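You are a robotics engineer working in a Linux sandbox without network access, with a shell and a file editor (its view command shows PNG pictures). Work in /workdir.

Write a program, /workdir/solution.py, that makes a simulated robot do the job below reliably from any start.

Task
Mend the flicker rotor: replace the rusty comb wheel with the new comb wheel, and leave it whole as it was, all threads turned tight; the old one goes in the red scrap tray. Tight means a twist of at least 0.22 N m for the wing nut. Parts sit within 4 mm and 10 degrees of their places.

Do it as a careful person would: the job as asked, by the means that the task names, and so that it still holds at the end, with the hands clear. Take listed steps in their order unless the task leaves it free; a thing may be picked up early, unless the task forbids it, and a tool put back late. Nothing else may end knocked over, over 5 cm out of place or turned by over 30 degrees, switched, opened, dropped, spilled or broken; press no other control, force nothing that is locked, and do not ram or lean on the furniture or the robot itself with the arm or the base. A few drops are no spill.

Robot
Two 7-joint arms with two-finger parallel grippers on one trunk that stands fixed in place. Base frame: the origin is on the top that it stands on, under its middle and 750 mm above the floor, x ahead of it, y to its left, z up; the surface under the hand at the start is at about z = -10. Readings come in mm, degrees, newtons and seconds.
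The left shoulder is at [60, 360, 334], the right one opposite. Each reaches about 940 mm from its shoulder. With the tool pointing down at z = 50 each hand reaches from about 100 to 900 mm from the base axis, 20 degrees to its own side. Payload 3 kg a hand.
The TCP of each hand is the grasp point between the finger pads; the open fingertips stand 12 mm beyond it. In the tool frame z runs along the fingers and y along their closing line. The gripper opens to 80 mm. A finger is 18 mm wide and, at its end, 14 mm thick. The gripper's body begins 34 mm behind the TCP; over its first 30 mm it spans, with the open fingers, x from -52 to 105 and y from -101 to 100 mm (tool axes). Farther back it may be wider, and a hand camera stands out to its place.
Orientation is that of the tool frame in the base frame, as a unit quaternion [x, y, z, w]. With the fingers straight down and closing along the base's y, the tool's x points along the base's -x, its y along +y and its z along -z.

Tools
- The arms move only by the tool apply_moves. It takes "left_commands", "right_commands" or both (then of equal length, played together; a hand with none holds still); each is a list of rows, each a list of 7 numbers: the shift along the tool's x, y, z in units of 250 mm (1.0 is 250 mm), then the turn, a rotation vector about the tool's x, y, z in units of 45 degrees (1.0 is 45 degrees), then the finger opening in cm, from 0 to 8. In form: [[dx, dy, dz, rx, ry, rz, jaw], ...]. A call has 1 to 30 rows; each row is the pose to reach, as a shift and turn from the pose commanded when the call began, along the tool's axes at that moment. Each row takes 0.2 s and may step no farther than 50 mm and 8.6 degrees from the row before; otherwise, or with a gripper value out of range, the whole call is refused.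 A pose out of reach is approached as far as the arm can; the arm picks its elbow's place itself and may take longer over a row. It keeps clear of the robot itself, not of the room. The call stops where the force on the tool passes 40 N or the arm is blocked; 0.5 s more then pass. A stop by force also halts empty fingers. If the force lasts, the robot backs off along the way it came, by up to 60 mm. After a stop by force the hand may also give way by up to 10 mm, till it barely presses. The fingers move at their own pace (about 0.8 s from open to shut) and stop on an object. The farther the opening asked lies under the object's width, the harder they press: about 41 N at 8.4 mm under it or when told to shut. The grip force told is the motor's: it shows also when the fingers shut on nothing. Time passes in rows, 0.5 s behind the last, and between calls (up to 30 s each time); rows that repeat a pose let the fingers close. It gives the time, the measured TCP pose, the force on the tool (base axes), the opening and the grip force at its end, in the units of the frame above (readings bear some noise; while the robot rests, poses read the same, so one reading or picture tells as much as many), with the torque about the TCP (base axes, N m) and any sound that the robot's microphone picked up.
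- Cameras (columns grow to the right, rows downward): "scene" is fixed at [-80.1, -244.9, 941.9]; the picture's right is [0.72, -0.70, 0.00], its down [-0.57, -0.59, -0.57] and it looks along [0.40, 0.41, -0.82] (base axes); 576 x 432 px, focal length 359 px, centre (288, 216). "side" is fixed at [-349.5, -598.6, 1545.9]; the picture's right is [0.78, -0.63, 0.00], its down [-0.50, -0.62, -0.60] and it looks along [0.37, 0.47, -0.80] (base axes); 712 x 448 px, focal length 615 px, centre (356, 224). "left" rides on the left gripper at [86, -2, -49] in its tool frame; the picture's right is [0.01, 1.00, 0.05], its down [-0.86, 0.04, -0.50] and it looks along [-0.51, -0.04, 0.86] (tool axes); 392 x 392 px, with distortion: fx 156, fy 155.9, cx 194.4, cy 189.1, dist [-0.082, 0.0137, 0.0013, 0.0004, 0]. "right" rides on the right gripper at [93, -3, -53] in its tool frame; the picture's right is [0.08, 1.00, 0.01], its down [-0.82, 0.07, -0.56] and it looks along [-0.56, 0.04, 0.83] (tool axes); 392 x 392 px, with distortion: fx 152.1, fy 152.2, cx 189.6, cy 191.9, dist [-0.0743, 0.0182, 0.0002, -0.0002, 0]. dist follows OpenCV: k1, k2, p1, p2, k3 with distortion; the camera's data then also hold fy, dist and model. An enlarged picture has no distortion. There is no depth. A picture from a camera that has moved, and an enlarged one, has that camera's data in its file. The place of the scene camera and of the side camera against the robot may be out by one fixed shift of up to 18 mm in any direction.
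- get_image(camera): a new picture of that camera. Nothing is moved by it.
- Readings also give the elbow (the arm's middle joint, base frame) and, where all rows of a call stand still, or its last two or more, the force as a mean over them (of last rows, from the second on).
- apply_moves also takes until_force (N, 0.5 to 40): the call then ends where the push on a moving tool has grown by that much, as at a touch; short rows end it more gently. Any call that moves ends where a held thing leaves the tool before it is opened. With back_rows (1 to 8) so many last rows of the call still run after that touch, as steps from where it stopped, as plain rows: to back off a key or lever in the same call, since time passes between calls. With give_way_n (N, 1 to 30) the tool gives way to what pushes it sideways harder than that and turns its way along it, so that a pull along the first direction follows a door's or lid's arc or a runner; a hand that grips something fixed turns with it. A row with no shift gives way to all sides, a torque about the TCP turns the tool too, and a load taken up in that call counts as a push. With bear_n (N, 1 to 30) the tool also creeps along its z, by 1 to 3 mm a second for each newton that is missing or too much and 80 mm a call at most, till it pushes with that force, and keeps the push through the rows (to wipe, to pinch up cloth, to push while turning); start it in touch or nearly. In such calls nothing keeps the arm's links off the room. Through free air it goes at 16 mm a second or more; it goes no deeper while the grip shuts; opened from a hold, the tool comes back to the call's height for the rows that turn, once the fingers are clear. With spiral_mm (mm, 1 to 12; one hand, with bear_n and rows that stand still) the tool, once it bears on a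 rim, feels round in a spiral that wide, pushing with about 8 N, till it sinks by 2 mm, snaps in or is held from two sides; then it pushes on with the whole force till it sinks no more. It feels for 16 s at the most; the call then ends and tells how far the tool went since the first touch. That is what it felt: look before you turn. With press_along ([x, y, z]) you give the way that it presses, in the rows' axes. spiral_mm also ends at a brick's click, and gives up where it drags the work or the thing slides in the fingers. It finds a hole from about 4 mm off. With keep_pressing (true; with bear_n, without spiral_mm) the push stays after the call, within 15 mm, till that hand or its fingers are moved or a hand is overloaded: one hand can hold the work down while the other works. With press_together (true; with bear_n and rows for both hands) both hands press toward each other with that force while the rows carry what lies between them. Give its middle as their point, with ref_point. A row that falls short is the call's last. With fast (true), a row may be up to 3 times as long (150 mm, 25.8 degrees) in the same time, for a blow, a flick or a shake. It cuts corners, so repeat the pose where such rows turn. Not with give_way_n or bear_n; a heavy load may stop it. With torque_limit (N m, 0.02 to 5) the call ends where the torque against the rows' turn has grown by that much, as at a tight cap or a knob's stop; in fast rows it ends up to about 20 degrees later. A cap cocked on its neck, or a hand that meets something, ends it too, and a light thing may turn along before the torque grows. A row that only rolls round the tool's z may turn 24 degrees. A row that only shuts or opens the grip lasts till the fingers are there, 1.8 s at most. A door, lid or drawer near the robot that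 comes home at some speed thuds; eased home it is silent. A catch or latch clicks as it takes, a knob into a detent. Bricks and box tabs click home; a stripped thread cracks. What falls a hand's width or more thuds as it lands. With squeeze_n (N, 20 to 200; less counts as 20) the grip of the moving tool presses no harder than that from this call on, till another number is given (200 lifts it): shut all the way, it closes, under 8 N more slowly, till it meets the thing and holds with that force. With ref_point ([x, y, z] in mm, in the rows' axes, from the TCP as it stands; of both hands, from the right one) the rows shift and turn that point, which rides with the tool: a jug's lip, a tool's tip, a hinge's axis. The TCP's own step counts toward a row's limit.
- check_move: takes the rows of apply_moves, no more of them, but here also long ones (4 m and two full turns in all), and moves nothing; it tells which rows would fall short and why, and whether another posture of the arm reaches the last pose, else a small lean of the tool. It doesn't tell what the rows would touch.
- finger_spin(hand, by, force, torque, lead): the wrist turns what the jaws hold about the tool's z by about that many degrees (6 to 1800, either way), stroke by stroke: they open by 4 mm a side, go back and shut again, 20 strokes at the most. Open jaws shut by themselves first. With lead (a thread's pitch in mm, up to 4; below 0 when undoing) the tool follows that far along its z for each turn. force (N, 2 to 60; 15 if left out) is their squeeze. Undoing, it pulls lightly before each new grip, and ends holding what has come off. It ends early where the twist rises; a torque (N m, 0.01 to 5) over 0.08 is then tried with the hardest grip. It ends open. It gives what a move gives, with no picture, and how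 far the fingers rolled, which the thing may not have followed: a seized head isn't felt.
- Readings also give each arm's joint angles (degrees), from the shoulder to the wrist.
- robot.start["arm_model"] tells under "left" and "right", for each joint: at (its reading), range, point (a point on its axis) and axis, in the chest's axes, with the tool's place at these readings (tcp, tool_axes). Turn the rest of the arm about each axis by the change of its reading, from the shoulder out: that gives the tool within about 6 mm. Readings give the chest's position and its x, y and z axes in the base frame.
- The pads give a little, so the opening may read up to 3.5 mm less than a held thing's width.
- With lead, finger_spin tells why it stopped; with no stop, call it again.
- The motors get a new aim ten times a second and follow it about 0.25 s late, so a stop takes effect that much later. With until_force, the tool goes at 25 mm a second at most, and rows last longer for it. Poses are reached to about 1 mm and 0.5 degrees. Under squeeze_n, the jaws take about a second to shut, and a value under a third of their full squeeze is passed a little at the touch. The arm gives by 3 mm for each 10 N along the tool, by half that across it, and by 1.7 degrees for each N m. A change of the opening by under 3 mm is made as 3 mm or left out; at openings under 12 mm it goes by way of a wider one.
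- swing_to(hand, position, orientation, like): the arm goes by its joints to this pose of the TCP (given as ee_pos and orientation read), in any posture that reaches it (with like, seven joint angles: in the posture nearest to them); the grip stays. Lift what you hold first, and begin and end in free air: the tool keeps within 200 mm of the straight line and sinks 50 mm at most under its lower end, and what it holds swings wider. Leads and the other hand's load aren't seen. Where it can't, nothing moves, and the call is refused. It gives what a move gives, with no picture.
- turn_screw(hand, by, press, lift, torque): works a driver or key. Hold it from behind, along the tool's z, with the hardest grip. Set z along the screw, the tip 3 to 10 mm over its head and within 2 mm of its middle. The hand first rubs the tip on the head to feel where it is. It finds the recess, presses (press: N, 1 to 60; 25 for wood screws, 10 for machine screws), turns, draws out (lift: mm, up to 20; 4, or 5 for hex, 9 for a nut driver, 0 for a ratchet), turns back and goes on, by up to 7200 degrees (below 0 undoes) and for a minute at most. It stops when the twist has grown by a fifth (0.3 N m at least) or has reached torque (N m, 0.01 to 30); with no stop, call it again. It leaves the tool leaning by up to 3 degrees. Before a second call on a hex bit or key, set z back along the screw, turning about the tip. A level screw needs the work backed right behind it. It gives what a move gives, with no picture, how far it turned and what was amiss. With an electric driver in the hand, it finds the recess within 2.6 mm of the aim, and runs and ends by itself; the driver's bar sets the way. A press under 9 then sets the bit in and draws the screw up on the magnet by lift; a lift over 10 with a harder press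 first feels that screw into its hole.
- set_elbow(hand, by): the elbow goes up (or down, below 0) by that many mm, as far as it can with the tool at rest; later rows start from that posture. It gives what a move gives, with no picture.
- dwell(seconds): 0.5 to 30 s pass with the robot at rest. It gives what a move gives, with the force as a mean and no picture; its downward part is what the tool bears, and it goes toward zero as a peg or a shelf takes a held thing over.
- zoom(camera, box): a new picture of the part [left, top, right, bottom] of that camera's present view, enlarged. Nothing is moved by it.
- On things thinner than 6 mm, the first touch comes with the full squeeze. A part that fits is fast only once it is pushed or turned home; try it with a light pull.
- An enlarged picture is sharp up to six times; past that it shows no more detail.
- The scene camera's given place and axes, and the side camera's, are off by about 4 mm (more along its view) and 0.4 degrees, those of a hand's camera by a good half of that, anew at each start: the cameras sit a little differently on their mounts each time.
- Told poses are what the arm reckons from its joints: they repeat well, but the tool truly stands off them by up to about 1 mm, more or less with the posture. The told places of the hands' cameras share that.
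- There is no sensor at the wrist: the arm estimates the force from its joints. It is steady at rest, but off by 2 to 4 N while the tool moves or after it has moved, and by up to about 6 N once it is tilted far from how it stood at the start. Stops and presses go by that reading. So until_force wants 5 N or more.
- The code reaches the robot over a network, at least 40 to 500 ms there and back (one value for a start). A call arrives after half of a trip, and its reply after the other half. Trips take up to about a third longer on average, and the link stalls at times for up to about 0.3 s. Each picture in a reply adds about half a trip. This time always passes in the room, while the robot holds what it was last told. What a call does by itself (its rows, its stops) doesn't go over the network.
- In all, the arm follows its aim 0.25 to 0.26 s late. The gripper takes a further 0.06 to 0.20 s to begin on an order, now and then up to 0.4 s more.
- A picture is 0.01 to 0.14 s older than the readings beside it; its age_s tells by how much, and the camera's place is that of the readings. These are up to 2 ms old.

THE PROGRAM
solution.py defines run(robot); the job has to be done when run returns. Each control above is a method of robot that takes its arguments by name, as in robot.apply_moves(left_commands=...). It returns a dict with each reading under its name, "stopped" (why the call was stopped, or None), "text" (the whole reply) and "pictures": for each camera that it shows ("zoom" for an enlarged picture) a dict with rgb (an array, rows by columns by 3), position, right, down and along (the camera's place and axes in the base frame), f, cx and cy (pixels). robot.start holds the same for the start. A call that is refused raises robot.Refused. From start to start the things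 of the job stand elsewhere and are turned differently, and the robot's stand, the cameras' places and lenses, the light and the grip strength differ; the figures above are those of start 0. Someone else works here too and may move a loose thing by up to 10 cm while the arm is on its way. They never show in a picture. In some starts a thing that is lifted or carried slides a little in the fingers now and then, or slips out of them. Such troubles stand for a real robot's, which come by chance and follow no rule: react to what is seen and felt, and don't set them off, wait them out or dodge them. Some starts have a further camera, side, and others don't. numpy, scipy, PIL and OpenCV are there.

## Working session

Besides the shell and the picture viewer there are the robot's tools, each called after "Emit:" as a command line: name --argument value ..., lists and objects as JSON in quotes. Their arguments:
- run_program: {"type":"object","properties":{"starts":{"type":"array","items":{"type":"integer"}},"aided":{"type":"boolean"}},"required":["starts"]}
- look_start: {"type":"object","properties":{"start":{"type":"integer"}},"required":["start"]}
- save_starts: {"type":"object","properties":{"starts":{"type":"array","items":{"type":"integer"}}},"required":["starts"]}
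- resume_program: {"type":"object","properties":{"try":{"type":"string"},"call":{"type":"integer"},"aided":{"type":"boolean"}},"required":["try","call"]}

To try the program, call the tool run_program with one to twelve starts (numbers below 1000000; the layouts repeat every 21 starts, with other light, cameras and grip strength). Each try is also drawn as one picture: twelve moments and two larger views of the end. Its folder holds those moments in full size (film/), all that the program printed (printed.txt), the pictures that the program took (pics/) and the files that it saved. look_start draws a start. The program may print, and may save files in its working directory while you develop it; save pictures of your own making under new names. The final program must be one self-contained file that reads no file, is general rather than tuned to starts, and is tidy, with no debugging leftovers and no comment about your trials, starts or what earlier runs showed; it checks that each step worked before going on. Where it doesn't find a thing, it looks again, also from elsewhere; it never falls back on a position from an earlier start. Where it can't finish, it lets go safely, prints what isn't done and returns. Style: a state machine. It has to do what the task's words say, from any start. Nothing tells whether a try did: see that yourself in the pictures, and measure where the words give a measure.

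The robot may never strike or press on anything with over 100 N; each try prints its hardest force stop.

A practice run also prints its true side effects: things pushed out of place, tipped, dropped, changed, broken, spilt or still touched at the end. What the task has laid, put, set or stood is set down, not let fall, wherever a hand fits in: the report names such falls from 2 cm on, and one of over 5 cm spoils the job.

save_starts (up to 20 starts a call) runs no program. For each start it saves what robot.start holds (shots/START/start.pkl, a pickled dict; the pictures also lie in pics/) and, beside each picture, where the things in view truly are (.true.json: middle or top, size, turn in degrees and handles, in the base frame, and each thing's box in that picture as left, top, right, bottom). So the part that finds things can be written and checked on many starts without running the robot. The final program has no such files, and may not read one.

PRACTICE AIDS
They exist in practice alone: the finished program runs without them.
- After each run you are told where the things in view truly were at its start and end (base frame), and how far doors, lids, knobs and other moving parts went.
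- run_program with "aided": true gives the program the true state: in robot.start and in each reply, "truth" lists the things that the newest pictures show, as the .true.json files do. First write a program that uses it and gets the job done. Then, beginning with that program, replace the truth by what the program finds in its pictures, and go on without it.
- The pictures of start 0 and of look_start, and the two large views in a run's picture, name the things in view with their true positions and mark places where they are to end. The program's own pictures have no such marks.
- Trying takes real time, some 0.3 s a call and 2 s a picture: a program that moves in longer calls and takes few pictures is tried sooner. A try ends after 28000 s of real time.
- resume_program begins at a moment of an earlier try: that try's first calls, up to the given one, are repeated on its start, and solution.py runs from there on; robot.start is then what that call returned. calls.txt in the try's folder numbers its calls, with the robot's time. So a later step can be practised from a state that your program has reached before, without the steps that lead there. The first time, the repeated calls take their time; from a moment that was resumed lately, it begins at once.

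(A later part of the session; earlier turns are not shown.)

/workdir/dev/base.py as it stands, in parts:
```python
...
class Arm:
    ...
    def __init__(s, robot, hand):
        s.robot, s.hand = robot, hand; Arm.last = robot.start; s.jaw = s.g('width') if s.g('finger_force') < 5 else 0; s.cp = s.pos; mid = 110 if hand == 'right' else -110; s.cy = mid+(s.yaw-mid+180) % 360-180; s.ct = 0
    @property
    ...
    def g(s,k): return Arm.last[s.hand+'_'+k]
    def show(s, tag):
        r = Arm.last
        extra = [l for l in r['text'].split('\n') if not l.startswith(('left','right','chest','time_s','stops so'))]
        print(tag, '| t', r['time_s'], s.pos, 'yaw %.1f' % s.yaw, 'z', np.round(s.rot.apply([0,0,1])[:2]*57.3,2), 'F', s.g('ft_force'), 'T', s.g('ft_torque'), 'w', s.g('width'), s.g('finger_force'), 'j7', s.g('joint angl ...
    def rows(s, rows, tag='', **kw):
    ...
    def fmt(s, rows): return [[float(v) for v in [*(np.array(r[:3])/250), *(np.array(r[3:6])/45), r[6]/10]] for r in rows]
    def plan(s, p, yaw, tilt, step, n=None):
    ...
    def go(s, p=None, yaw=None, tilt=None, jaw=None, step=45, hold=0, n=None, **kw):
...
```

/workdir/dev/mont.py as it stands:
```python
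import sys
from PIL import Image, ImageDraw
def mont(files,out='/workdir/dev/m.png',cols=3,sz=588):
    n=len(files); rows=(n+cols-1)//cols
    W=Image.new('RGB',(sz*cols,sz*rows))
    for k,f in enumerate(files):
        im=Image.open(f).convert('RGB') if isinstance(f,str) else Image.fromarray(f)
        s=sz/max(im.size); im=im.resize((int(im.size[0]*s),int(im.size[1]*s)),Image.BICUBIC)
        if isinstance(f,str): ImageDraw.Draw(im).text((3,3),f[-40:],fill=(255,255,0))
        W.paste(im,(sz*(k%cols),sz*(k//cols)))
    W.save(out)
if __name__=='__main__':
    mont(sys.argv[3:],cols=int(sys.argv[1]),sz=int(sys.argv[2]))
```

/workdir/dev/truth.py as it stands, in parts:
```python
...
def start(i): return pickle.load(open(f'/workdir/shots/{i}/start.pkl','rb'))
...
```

View /workdir/dev/m.png

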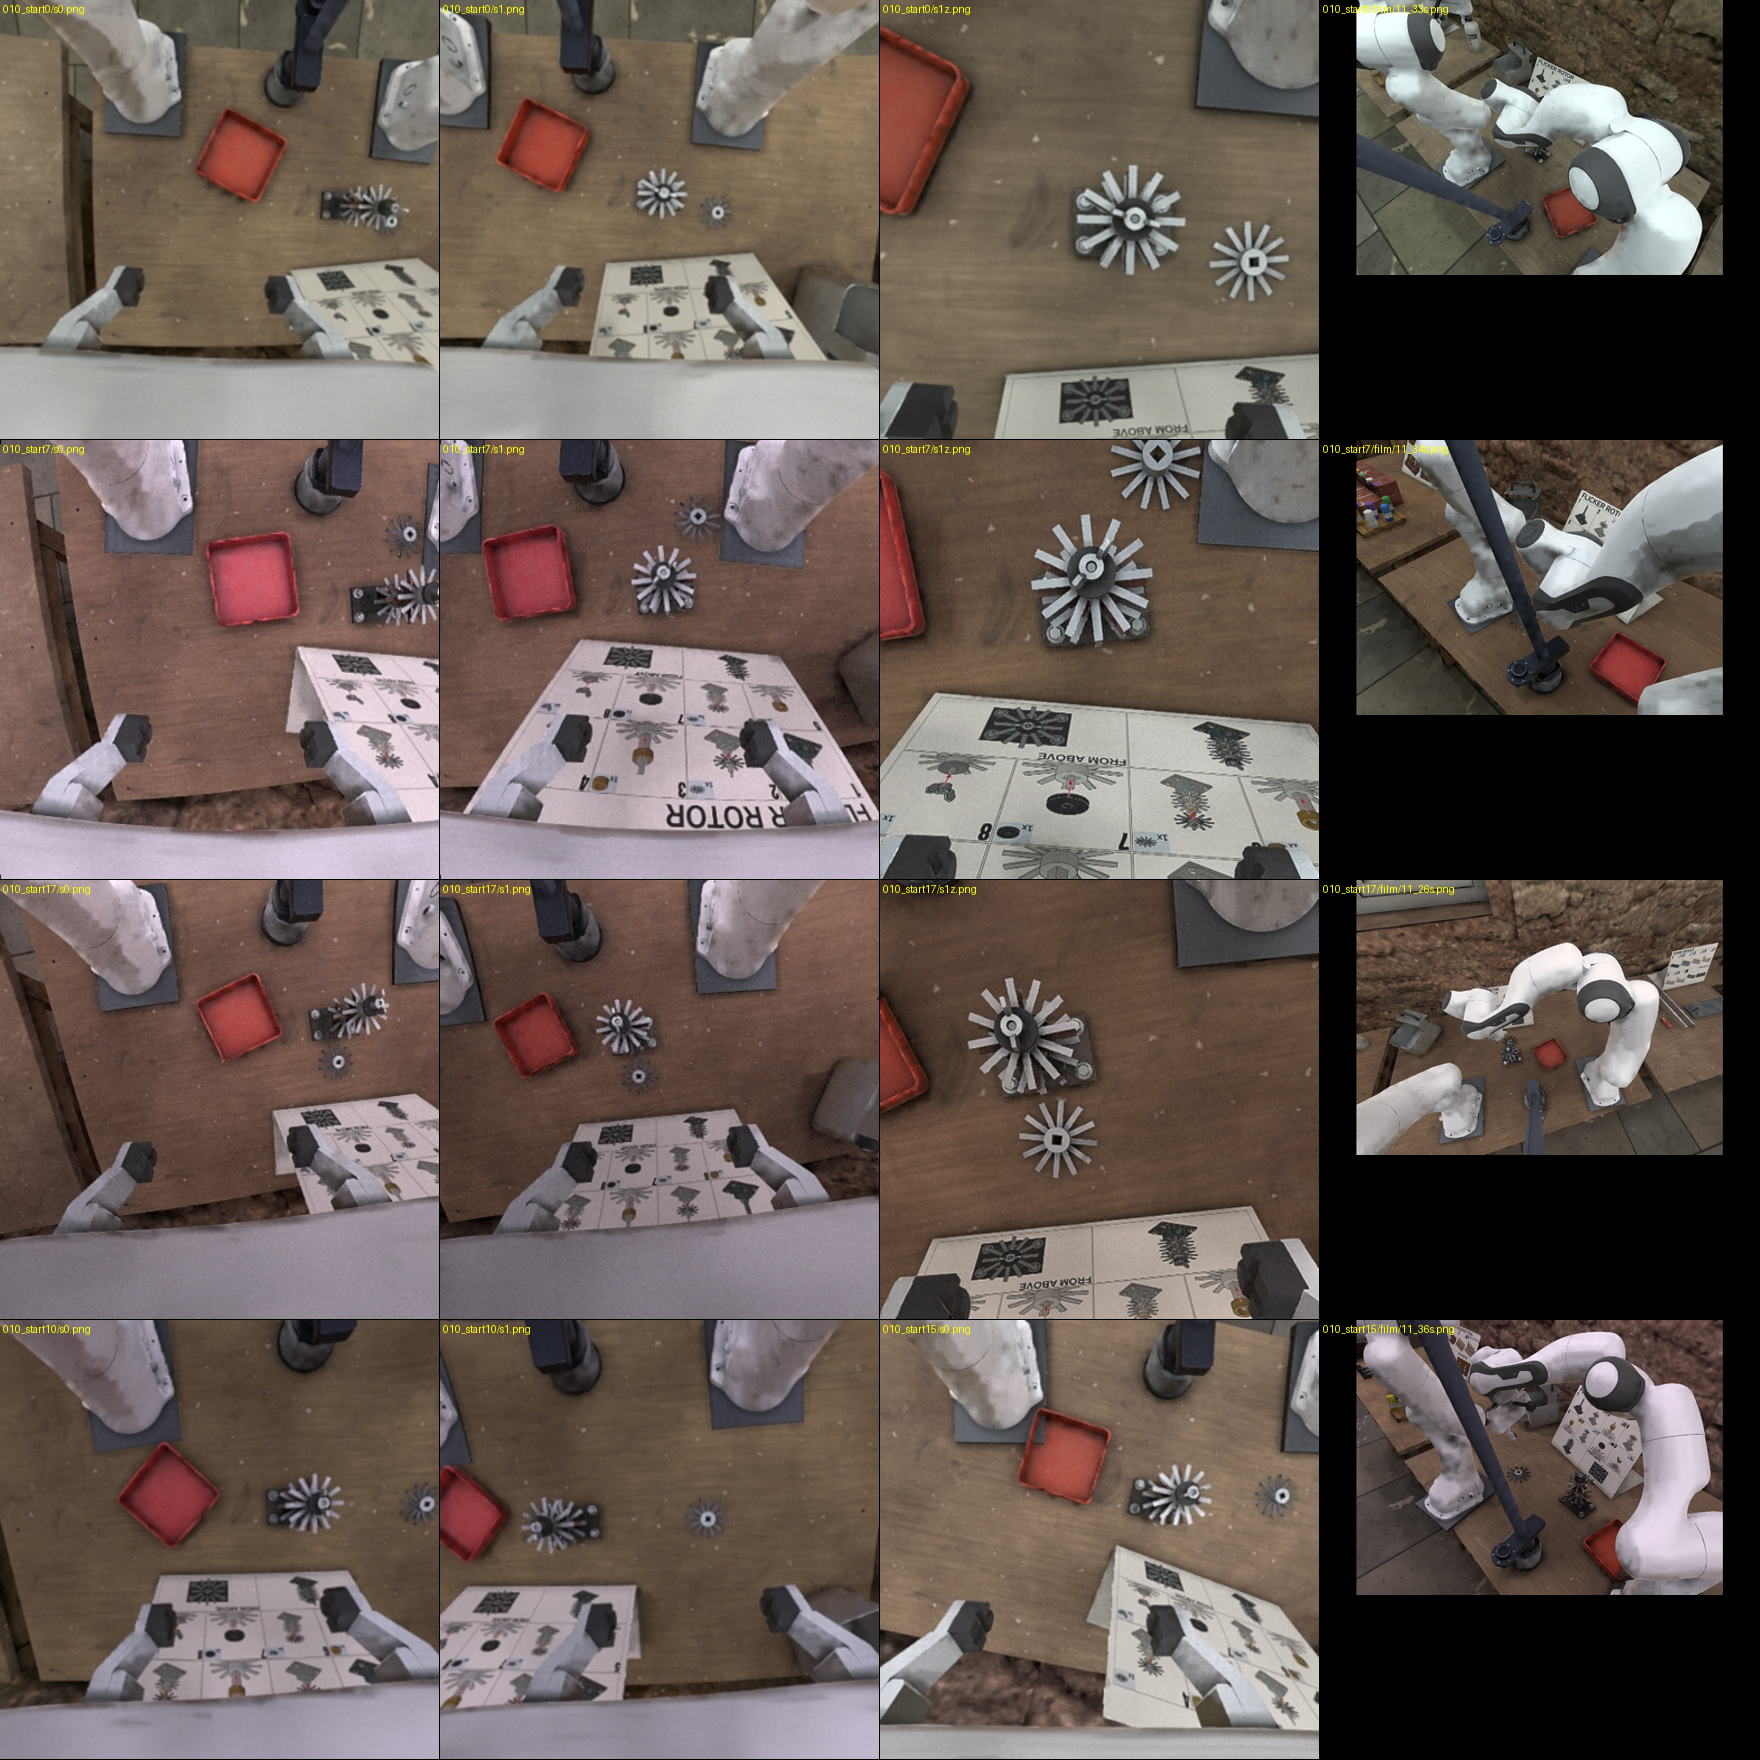

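```bash
cd /workdir; ls runs dev; cat runs/010_start0/calls.txt | tail -14; python3 - <<'E'
import pickle
for i in (17,0):
    s=pickle.load(open(f'shots/{i}/start.pkl','rb')); print([k for k in s])
E
python3 dev/mont.py 4 440 runs/010_start0/r{0,1,2,4}z.png runs/010_start17/r{0,1,3,5}z.png
```

```text
dev:
base.py
m.png
mont.py
truth.py

runs:
002_start1
003_start1
004_start1
005_start1
006_start1
007_start1
009_start2
010_start0
010_start10
010_start15
010_start17
010_start3
010_start4
010_start7
010_start8
18 20.9 s zoom
19 22.7 s apply_moves
20 23.0 s get_image
21 23.5 s zoom
22 26.9 s apply_moves
23 27.2 s get_image
24 27.6 s zoom
25 28.8 s apply_moves
26 29.1 s get_image
27 29.6 s zoom
28 31.0 s apply_moves
29 31.9 s apply_moves
30 32.2 s get_image
31 32.7 s zoom
['stopped', 'text', 'time_s', 'left_ee_pos', 'left_orientation', 'left_ft_force', 'left_ft_torque', 'left_width', 'left_finger_force', 'left_joint angles', 'left_elbow', 'right_ee_pos', 'right_orientation', 'right_ft_force', 'right_ft_torque', 'right_width', 'right_finger_force', 'right_joint angles', 'right_elbow', 'chest position', 'chest axes', 'head pan, tilt', 'pictures', 'arm_model']
['stopped', 'text', 'time_s', 'left_ee_pos', 'left_orientation', 'left_ft_force', 'left_ft_torque', 'left_width', 'left_finger_force', 'left_joint angles', 'left_elbow', 'right_ee_pos', 'right_orientation', 'right_ft_force', 'right_ft_torque', 'right_width', 'right_finger_force', 'right_joint angles', 'right_elbow', 'chest position', 'chest axes', 'pictures', 'arm_model']
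```

View /workdir/dev/m.png

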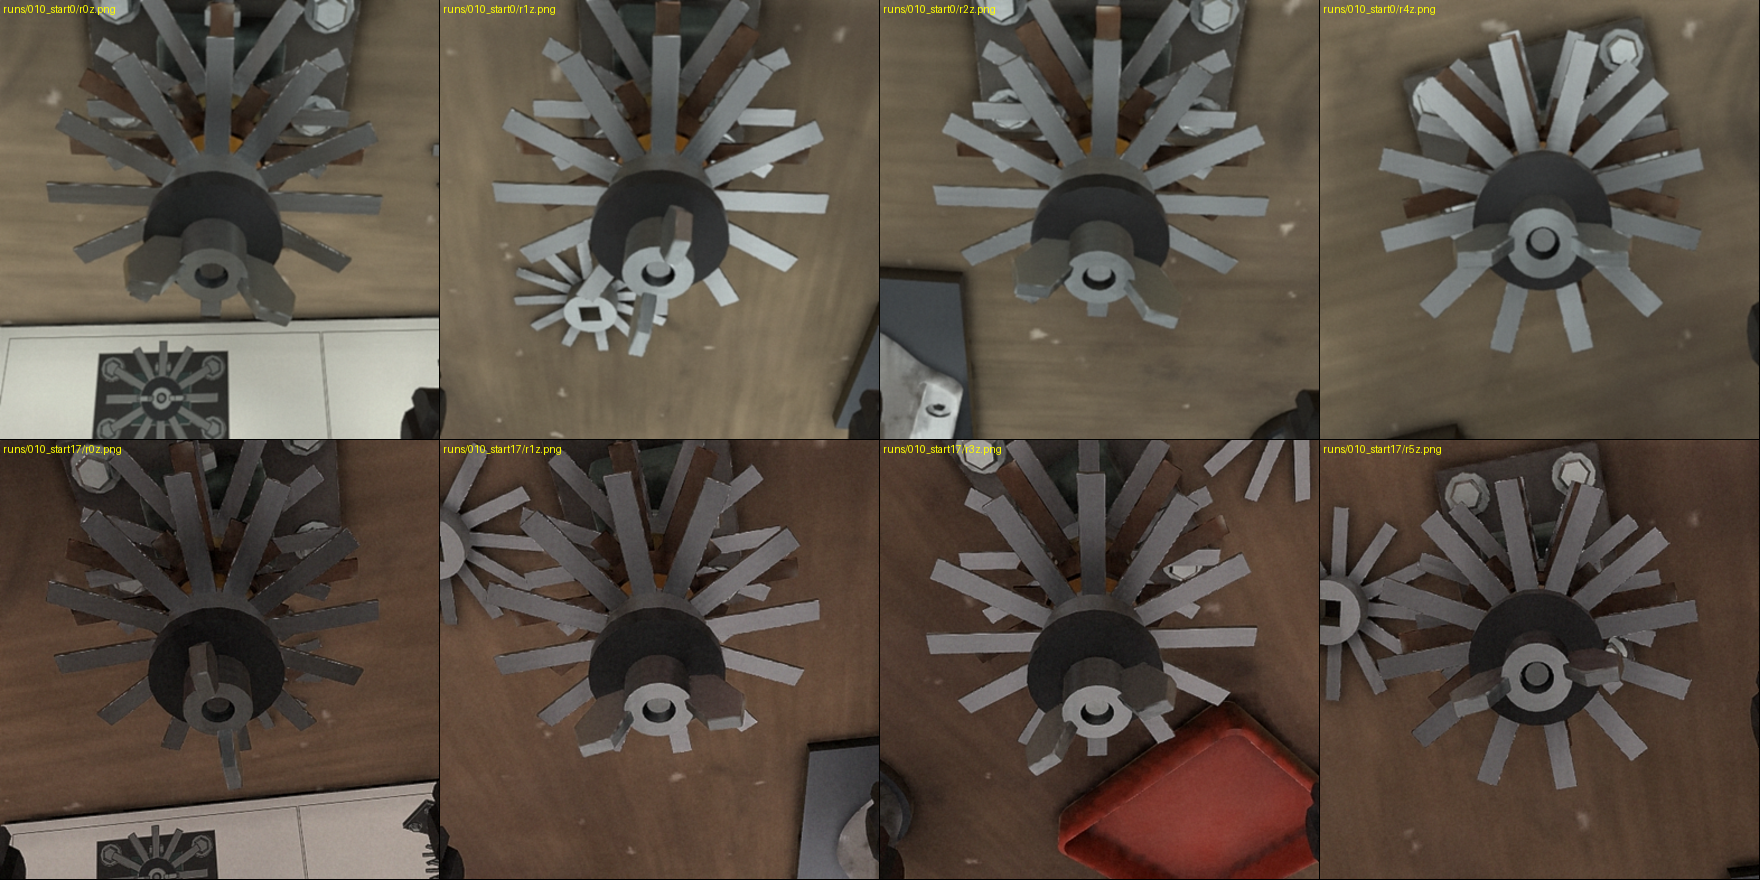

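```bash
cd /workdir; sed -i "s/s.jaw = s.g('width') if/s.jaw = min(80, s.g('width')) if/; s/        print(tag, '| t'/        log(tag, '| t'/" dev/base.py; cat >> dev/base.py <<'E'
_LOG = open('log.txt', 'w')
def log(*a): print(*a, file=_LOG, flush=True)
E
cat dev/base.py > solution.py; cat >> solution.py <<'E'
import re, time
def run(robot):
    L = Arm(robot, 'left'); A = Arm(robot, 'right')
    L.go([*L.cp[:2], 450]); L.go([300, 700, 450], 30); log(L.g('joint angles'), L.g('elbow'))
    A.go([370, 0, 330], 90, 0)
    def table(A, pts, yaws):
      for p in pts:
        for lean in (0, 30):
            out = []
            for yaw in yaws:
                top = np.array([p[0], p[1], p[2]+100.])
                rows = A.plan(top, yaw, lean, 0, n=4) + A.plan(np.array(p, float), yaw, lean, 0, n=1)
                t = robot.check_move(**{A.hand+'_commands': A.fmt(rows)})['text']
                log(p, lean, yaw, t)
                m = re.search(r'row (\d): (.*?); short by ([\d.]+)', t)
                out.append('ok' if 'every row' in t else m.group(1)+m.group(2).split()[-1][:4]+('*' if 'another posture' in t else ''))
            print(p, '%2d' % lean, ' '.join('%-6s' % o for o in out))
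    table(A, [(299,188,105), (233,149,115), (227,55,105), (364,128,110), (190,-218,25), (183,-133,25), (270,-299,25), (197,-105,25), (77,209,20), (331,344,15), (385,320,20), (189,219,20), (227,234,15), (255,259,15)], range(-30, 271, 30))
    A.go([300, -700, 450], -30); L.go([400, 200, 400], -90); L.go([370, 0, 330], -90)
    print('left')
    table(L, [(233,149,115), (299,188,105), (190,-218,25), (183,-133,25), (270,-299,25), (336,-367,25), (77,209,20), (331,344,15), (189,219,20), (227,234,15)], range(30, -271, -30))
E
```

```text
(no output)
```

Emit:
run_program --starts '[1]' --aided true

```text
start 1: the program ran to its end; ended at 125 s after 534 calls; force stops 0; side effects: none; picture: runs/011_start1/film.png
truly, at the start (base frame, mm): comb wheel middle [364.0, 128.0, 62.0], turned -96.0 degrees; comb wheel middle [385.0, 320.0, 5.0], turned -135.0 degrees; comb wheel middle [364.0, 128.0, 116.0], turned -96.0 degrees; end disc middle [364.0, 128.0, 127.0], turned -96.0 degrees; wing nut middle [364.0, 128.0, 140.0], turned 108.0 degrees; rusty comb wheel middle [364.0, 128.0, 89.0], turned -96.0 degrees; red scrap tray inside top [259.0, -215.0, 1.0], turned -93.0 degrees; leaflet middle [625.0, 108.0, 129.0], turned -95.0 degrees
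truly, at the end (base frame, mm): comb wheel middle [364.0, 128.0, 62.0], turned -96.0 degrees; comb wheel middle [385.0, 320.0, 5.0], turned -135.0 degrees; comb wheel middle [364.0, 128.0, 116.0], turned -96.0 degrees; end disc middle [364.0, 128.0, 127.0], turned -96.0 degrees; wing nut middle [364.0, 128.0, 140.0], turned 108.0 degrees; rusty comb wheel middle [364.0, 128.0, 89.0], turned -96.0 degrees; red scrap tray inside top [259.0, -215.0, 1.0], turned -93.0 degrees; leaflet middle [625.0, 108.0, 129.0], turned -95.0 degrees; red scrap tray middle [259.0, -215.0, 12.0], turned -93.0 degrees
 ok     ok    
(189, 219, 20)  0 5body  ok     5body  5body  ok     ok     ok     ok     5body  5body  ok    
(189, 219, 20) 30 ok     ok     4arm   4arm   4arm   4arm   4arm   4arm   4body  ok     ok    
(227, 234, 15)  0 5body  ok     ok     ok     ok     ok     ok     ok     ok     ok     ok    
(227, 234, 15) 30 ok     ok     ok     ok     4arm   4arm   4arm   4arm   5body  ok     ok    
(255, 259, 15)  0 ok     ok     ok     ok     ok     ok     ok     ok     ok     ok     ok    
(255, 259, 15) 30 ok     ok     ok     ok     4arm   4arm*  4arm   4arm*  4arm   ok     ok    
left
(233, 149, 115)  0 ok     ok     ok     ok     ok     ok     ok     ok     ok     5body* 5body*
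(233, 149, 115) 30 ok     ok     ok     ok     ok     ok     ok     4shou* 4shou* 4body* 3body*
(299, 188, 105)  0 ok     ok     ok     ok     ok     ok     ok     ok     ok     ok     ok    
(299, 188, 105) 30 ok     ok     ok     ok     ok     ok     ok     4shou* 4shou* 4body* 4shou*
(190, -218, 25)  0 5body  ok     5body  5body  ok     ok     ok     ok     5body  5body  ok    
(190, -218, 25) 30 ok     ok     5body  4arm   4arm   4arm   4arm   4arm   4body  ok     ok    
(183, -133, 25)  0 ok     ok     ok     ok     ok     ok     ok     ok     ok     ok     ok    
(183, -133, 25) 30 ok     ok     ok     ok     4arm*  4arm*  4arm*  ok     ok     ok     ok    
(270, -299, 25)  0 ok     ok     ok     ok     ok     ok     ok     ok     ok     ok     ok    
(270, -299, 25) 30 ok     ok     ok     ok     4arm*  4arm   4arm   4arm   4arm   ok     4arm* 
(336, -367, 25)  0 ok     ok     ok     ok     ok     ok     ok     ok     ok     ok     ok    
(336, -367, 25) 30 ok     4stre  4stre  4stre  4stre  4stre  4arm   ok     ok     ok     ok    
(77, 209, 20)  0 3shou  3shou  3shou  3shou  3shou  3shou  3shou  3shou  3shou  3shou  3shou 
(77, 209, 20) 30 4shou  4shou  4shou  5body  5body  4shou  4body  3body  3body  3body  3shou 
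(331, 344, 15)  0 ok     ok     ok     ok     ok     ok     ok     4shou* 4body* 4body* 4body*
(331, 344, 15) 30 ok     ok     ok     ok     ok     4shou* 4body* 3body* 3body* 3body* 3body*
(189, 219, 20)  0 4shou  4shou* 4shou  4shou  4shou* 4shou  4shou  4shou* 4shou* 4shou* 3body*
(189, 219, 20) 30 4shou  ok     ok     ok     ok     4shou* 4body  3body  3body  3shou  3body 
(227, 234, 15)  0 4shou* 4shou* 4shou  4shou* 4shou* 4shou* 4shou* 4shou* 4shou* 4body* 4body*
(227, 234, 15) 30 ok     ok     ok     ok     ok     4shou* 4body  3body* 3body  3body  3body
```

```bash
cd /workdir/runs/011_start1; echo "                  -30    0      30     60     90     120    150    180    210    240    270"; head -23 printed.txt; head -4 log.txt | cut -c1-200; grep "^(77, 209, 20)" log.txt | head -22 | cut -c1-260 | sed 's/right hand would fall short//' | awk 'NR%3==0'; grep "^(299, 188, 105) 30 120" log.txt
```

```text
                  -30    0      30     60     90     120    150    180    210    240    270
(299, 188, 105)  0 ok     ok     ok     ok     ok     ok     ok     ok     ok     ok     ok    
(299, 188, 105) 30 ok     ok     ok     ok     ok     ok     ok     ok     ok     ok     ok    
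(233, 149, 115)  0 ok     ok     ok     ok     ok     ok     ok     ok     ok     ok     ok    
(233, 149, 115) 30 ok     ok     ok     ok     ok     5arm   4arm   ok     ok     ok     ok    
(227, 55, 105)  0 ok     ok     ok     ok     ok     ok     ok     ok     ok     ok     ok    
(227, 55, 105) 30 ok     ok     ok     ok     ok     ok     ok     ok     ok     ok     ok    
(364, 128, 110)  0 ok     ok     ok     ok     ok     ok     ok     ok     ok     ok     ok    
(364, 128, 110) 30 ok     ok     ok     ok     ok     ok     ok     ok     ok     ok     ok    
(190, -218, 25)  0 4shou  4shou* 4shou  4shou  4shou* 4shou  4shou  4shou* 4shou* 4shou* 3body*
(190, -218, 25) 30 4shou  ok     ok     ok     ok     4body* 4body  3body  3shou  3body  3shou 
(183, -133, 25)  0 ok     ok     ok     ok     ok     ok     ok     ok     ok     4body* 4body*
(183, -133, 25) 30 ok     ok     ok     ok     ok     ok     ok     4body* 4body* 3body* 3body*
(270, -299, 25)  0 4shou* 4shou* 4shou* 4shou* 4shou* 4shou* 4shou* 4shou* 4shou* 4body* 4body*
(270, -299, 25) 30 ok     ok     ok     ok     ok     4body* 3body* 3shou  3shou  3body  3body*
(197, -105, 25)  0 ok     ok     ok     ok     ok     ok     ok     ok     ok     5shou* 5shou*
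(197, -105, 25) 30 ok     ok     ok     ok     ok     ok     ok     ok     4body* 4body* 4body*
(77, 209, 20)  0 4arm   4arm   4arm   4arm   4arm   4arm   4arm   4arm   4arm   4arm   4arm  
(77, 209, 20) 30 4body  4arm   4arm   3arm   3arm   3arm   3arm   3arm   4arm   5body  5body 
(331, 344, 15)  0 ok     ok     ok     ok     ok     ok     ok     ok     ok     ok     ok    
(331, 344, 15) 30 ok     ok     4stre  4stre  4stre  4arm   4arm   ok     ok     ok     ok    
(385, 320, 20)  0 ok     ok     ok     ok     ok     ok     ok     ok     ok     ok     ok    
(385, 320, 20) 30 ok     5stre  4stre  4stre  4stre  4stre  ok     ok     ok     ok     ok    
(189, 219, 20)  0 5body  ok     5body  5body  ok     ok     ok     ok     5body  5body  ok    
go [496.3 348.6 450. ] 0  | t 0.8 [496.4 348.2 450.3] yaw 0.1 z [0.11 0.  ] F [0.9, 0.1, 0.3] T [0.06, 0.18, 0.01] w 80.0 0.1 j7 1.4  
go [300. 700. 450.] 30  | t 4.1 [301.  699.4 449.7] yaw 29.7 z [ 0.06 -0.22] F [1.0, 0.2, -0.4] T [0.03, -0.07, 0.07] w 80.0 0.0 j7 -12.7  
[-20.7, -29.8, -27.2, 127.3, -13.2, 80.1, -12.7] [-41.0, 361.8, 645.1]
go [370.   0. 330.] 90  | t 7.2 [ 3.700e+02 -2.000e-01  3.298e+02] yaw 90.2 z [-0.    0.16] F [0.4, 0.5, 1.1] T [-0.15, 0.14, -0.16] w 80.0 0.1 j7 -43.7  
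(77, 209, 20) 0 30 : row 4, 5 (row 4: the arm would meet the other arm; short by 69.0 mm and 10.0 degrees; no clear posture reaches the last pose from here)
(77, 209, 20) 0 120 : row 4, 5 (row 4: the arm would meet the other arm; short by 69.0 mm and 5.0 degrees; no clear posture reaches the last pose from here; it does with the tool turned by [7.0, -13.0, 0.0] degrees about the base axe
(77, 209, 20) 0 210 : row 4, 5 (row 4: the arm would meet the other arm; short by 94.0 mm and 27.0 degrees; no clear posture reaches the last pose from here)
(77, 209, 20) 30 -30 : row 4, 5 (row 4: the arm would meet the robot's body; short by 3.0 mm and 1.0 degrees; no clear posture reaches the last pose from here; it does with the tool turned by [8.0, 13.0, 0.0] degrees about the base a
(77, 209, 20) 30 60 : row 3, 4, 5 (row 3: the arm would meet the other arm; short by 4.0 mm and 0.0 degrees; no clear posture reaches the last pose from here)
(77, 209, 20) 30 150 : row 3, 4, 5 (row 3: the arm would meet the other arm; short by 45.0 mm and 8.0 degrees; no clear posture reaches the last pose from here)
(77, 209, 20) 30 240 : row 5 (row 5: the arm would meet the robot's body; short by 42.0 mm and 0.0 degrees; no clear posture reaches the last pose from here; it does with the tool turned by [7.0, 11.0, 7.0] degrees about the base axe
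(299, 188, 105) 30 120 every row is in reach
```

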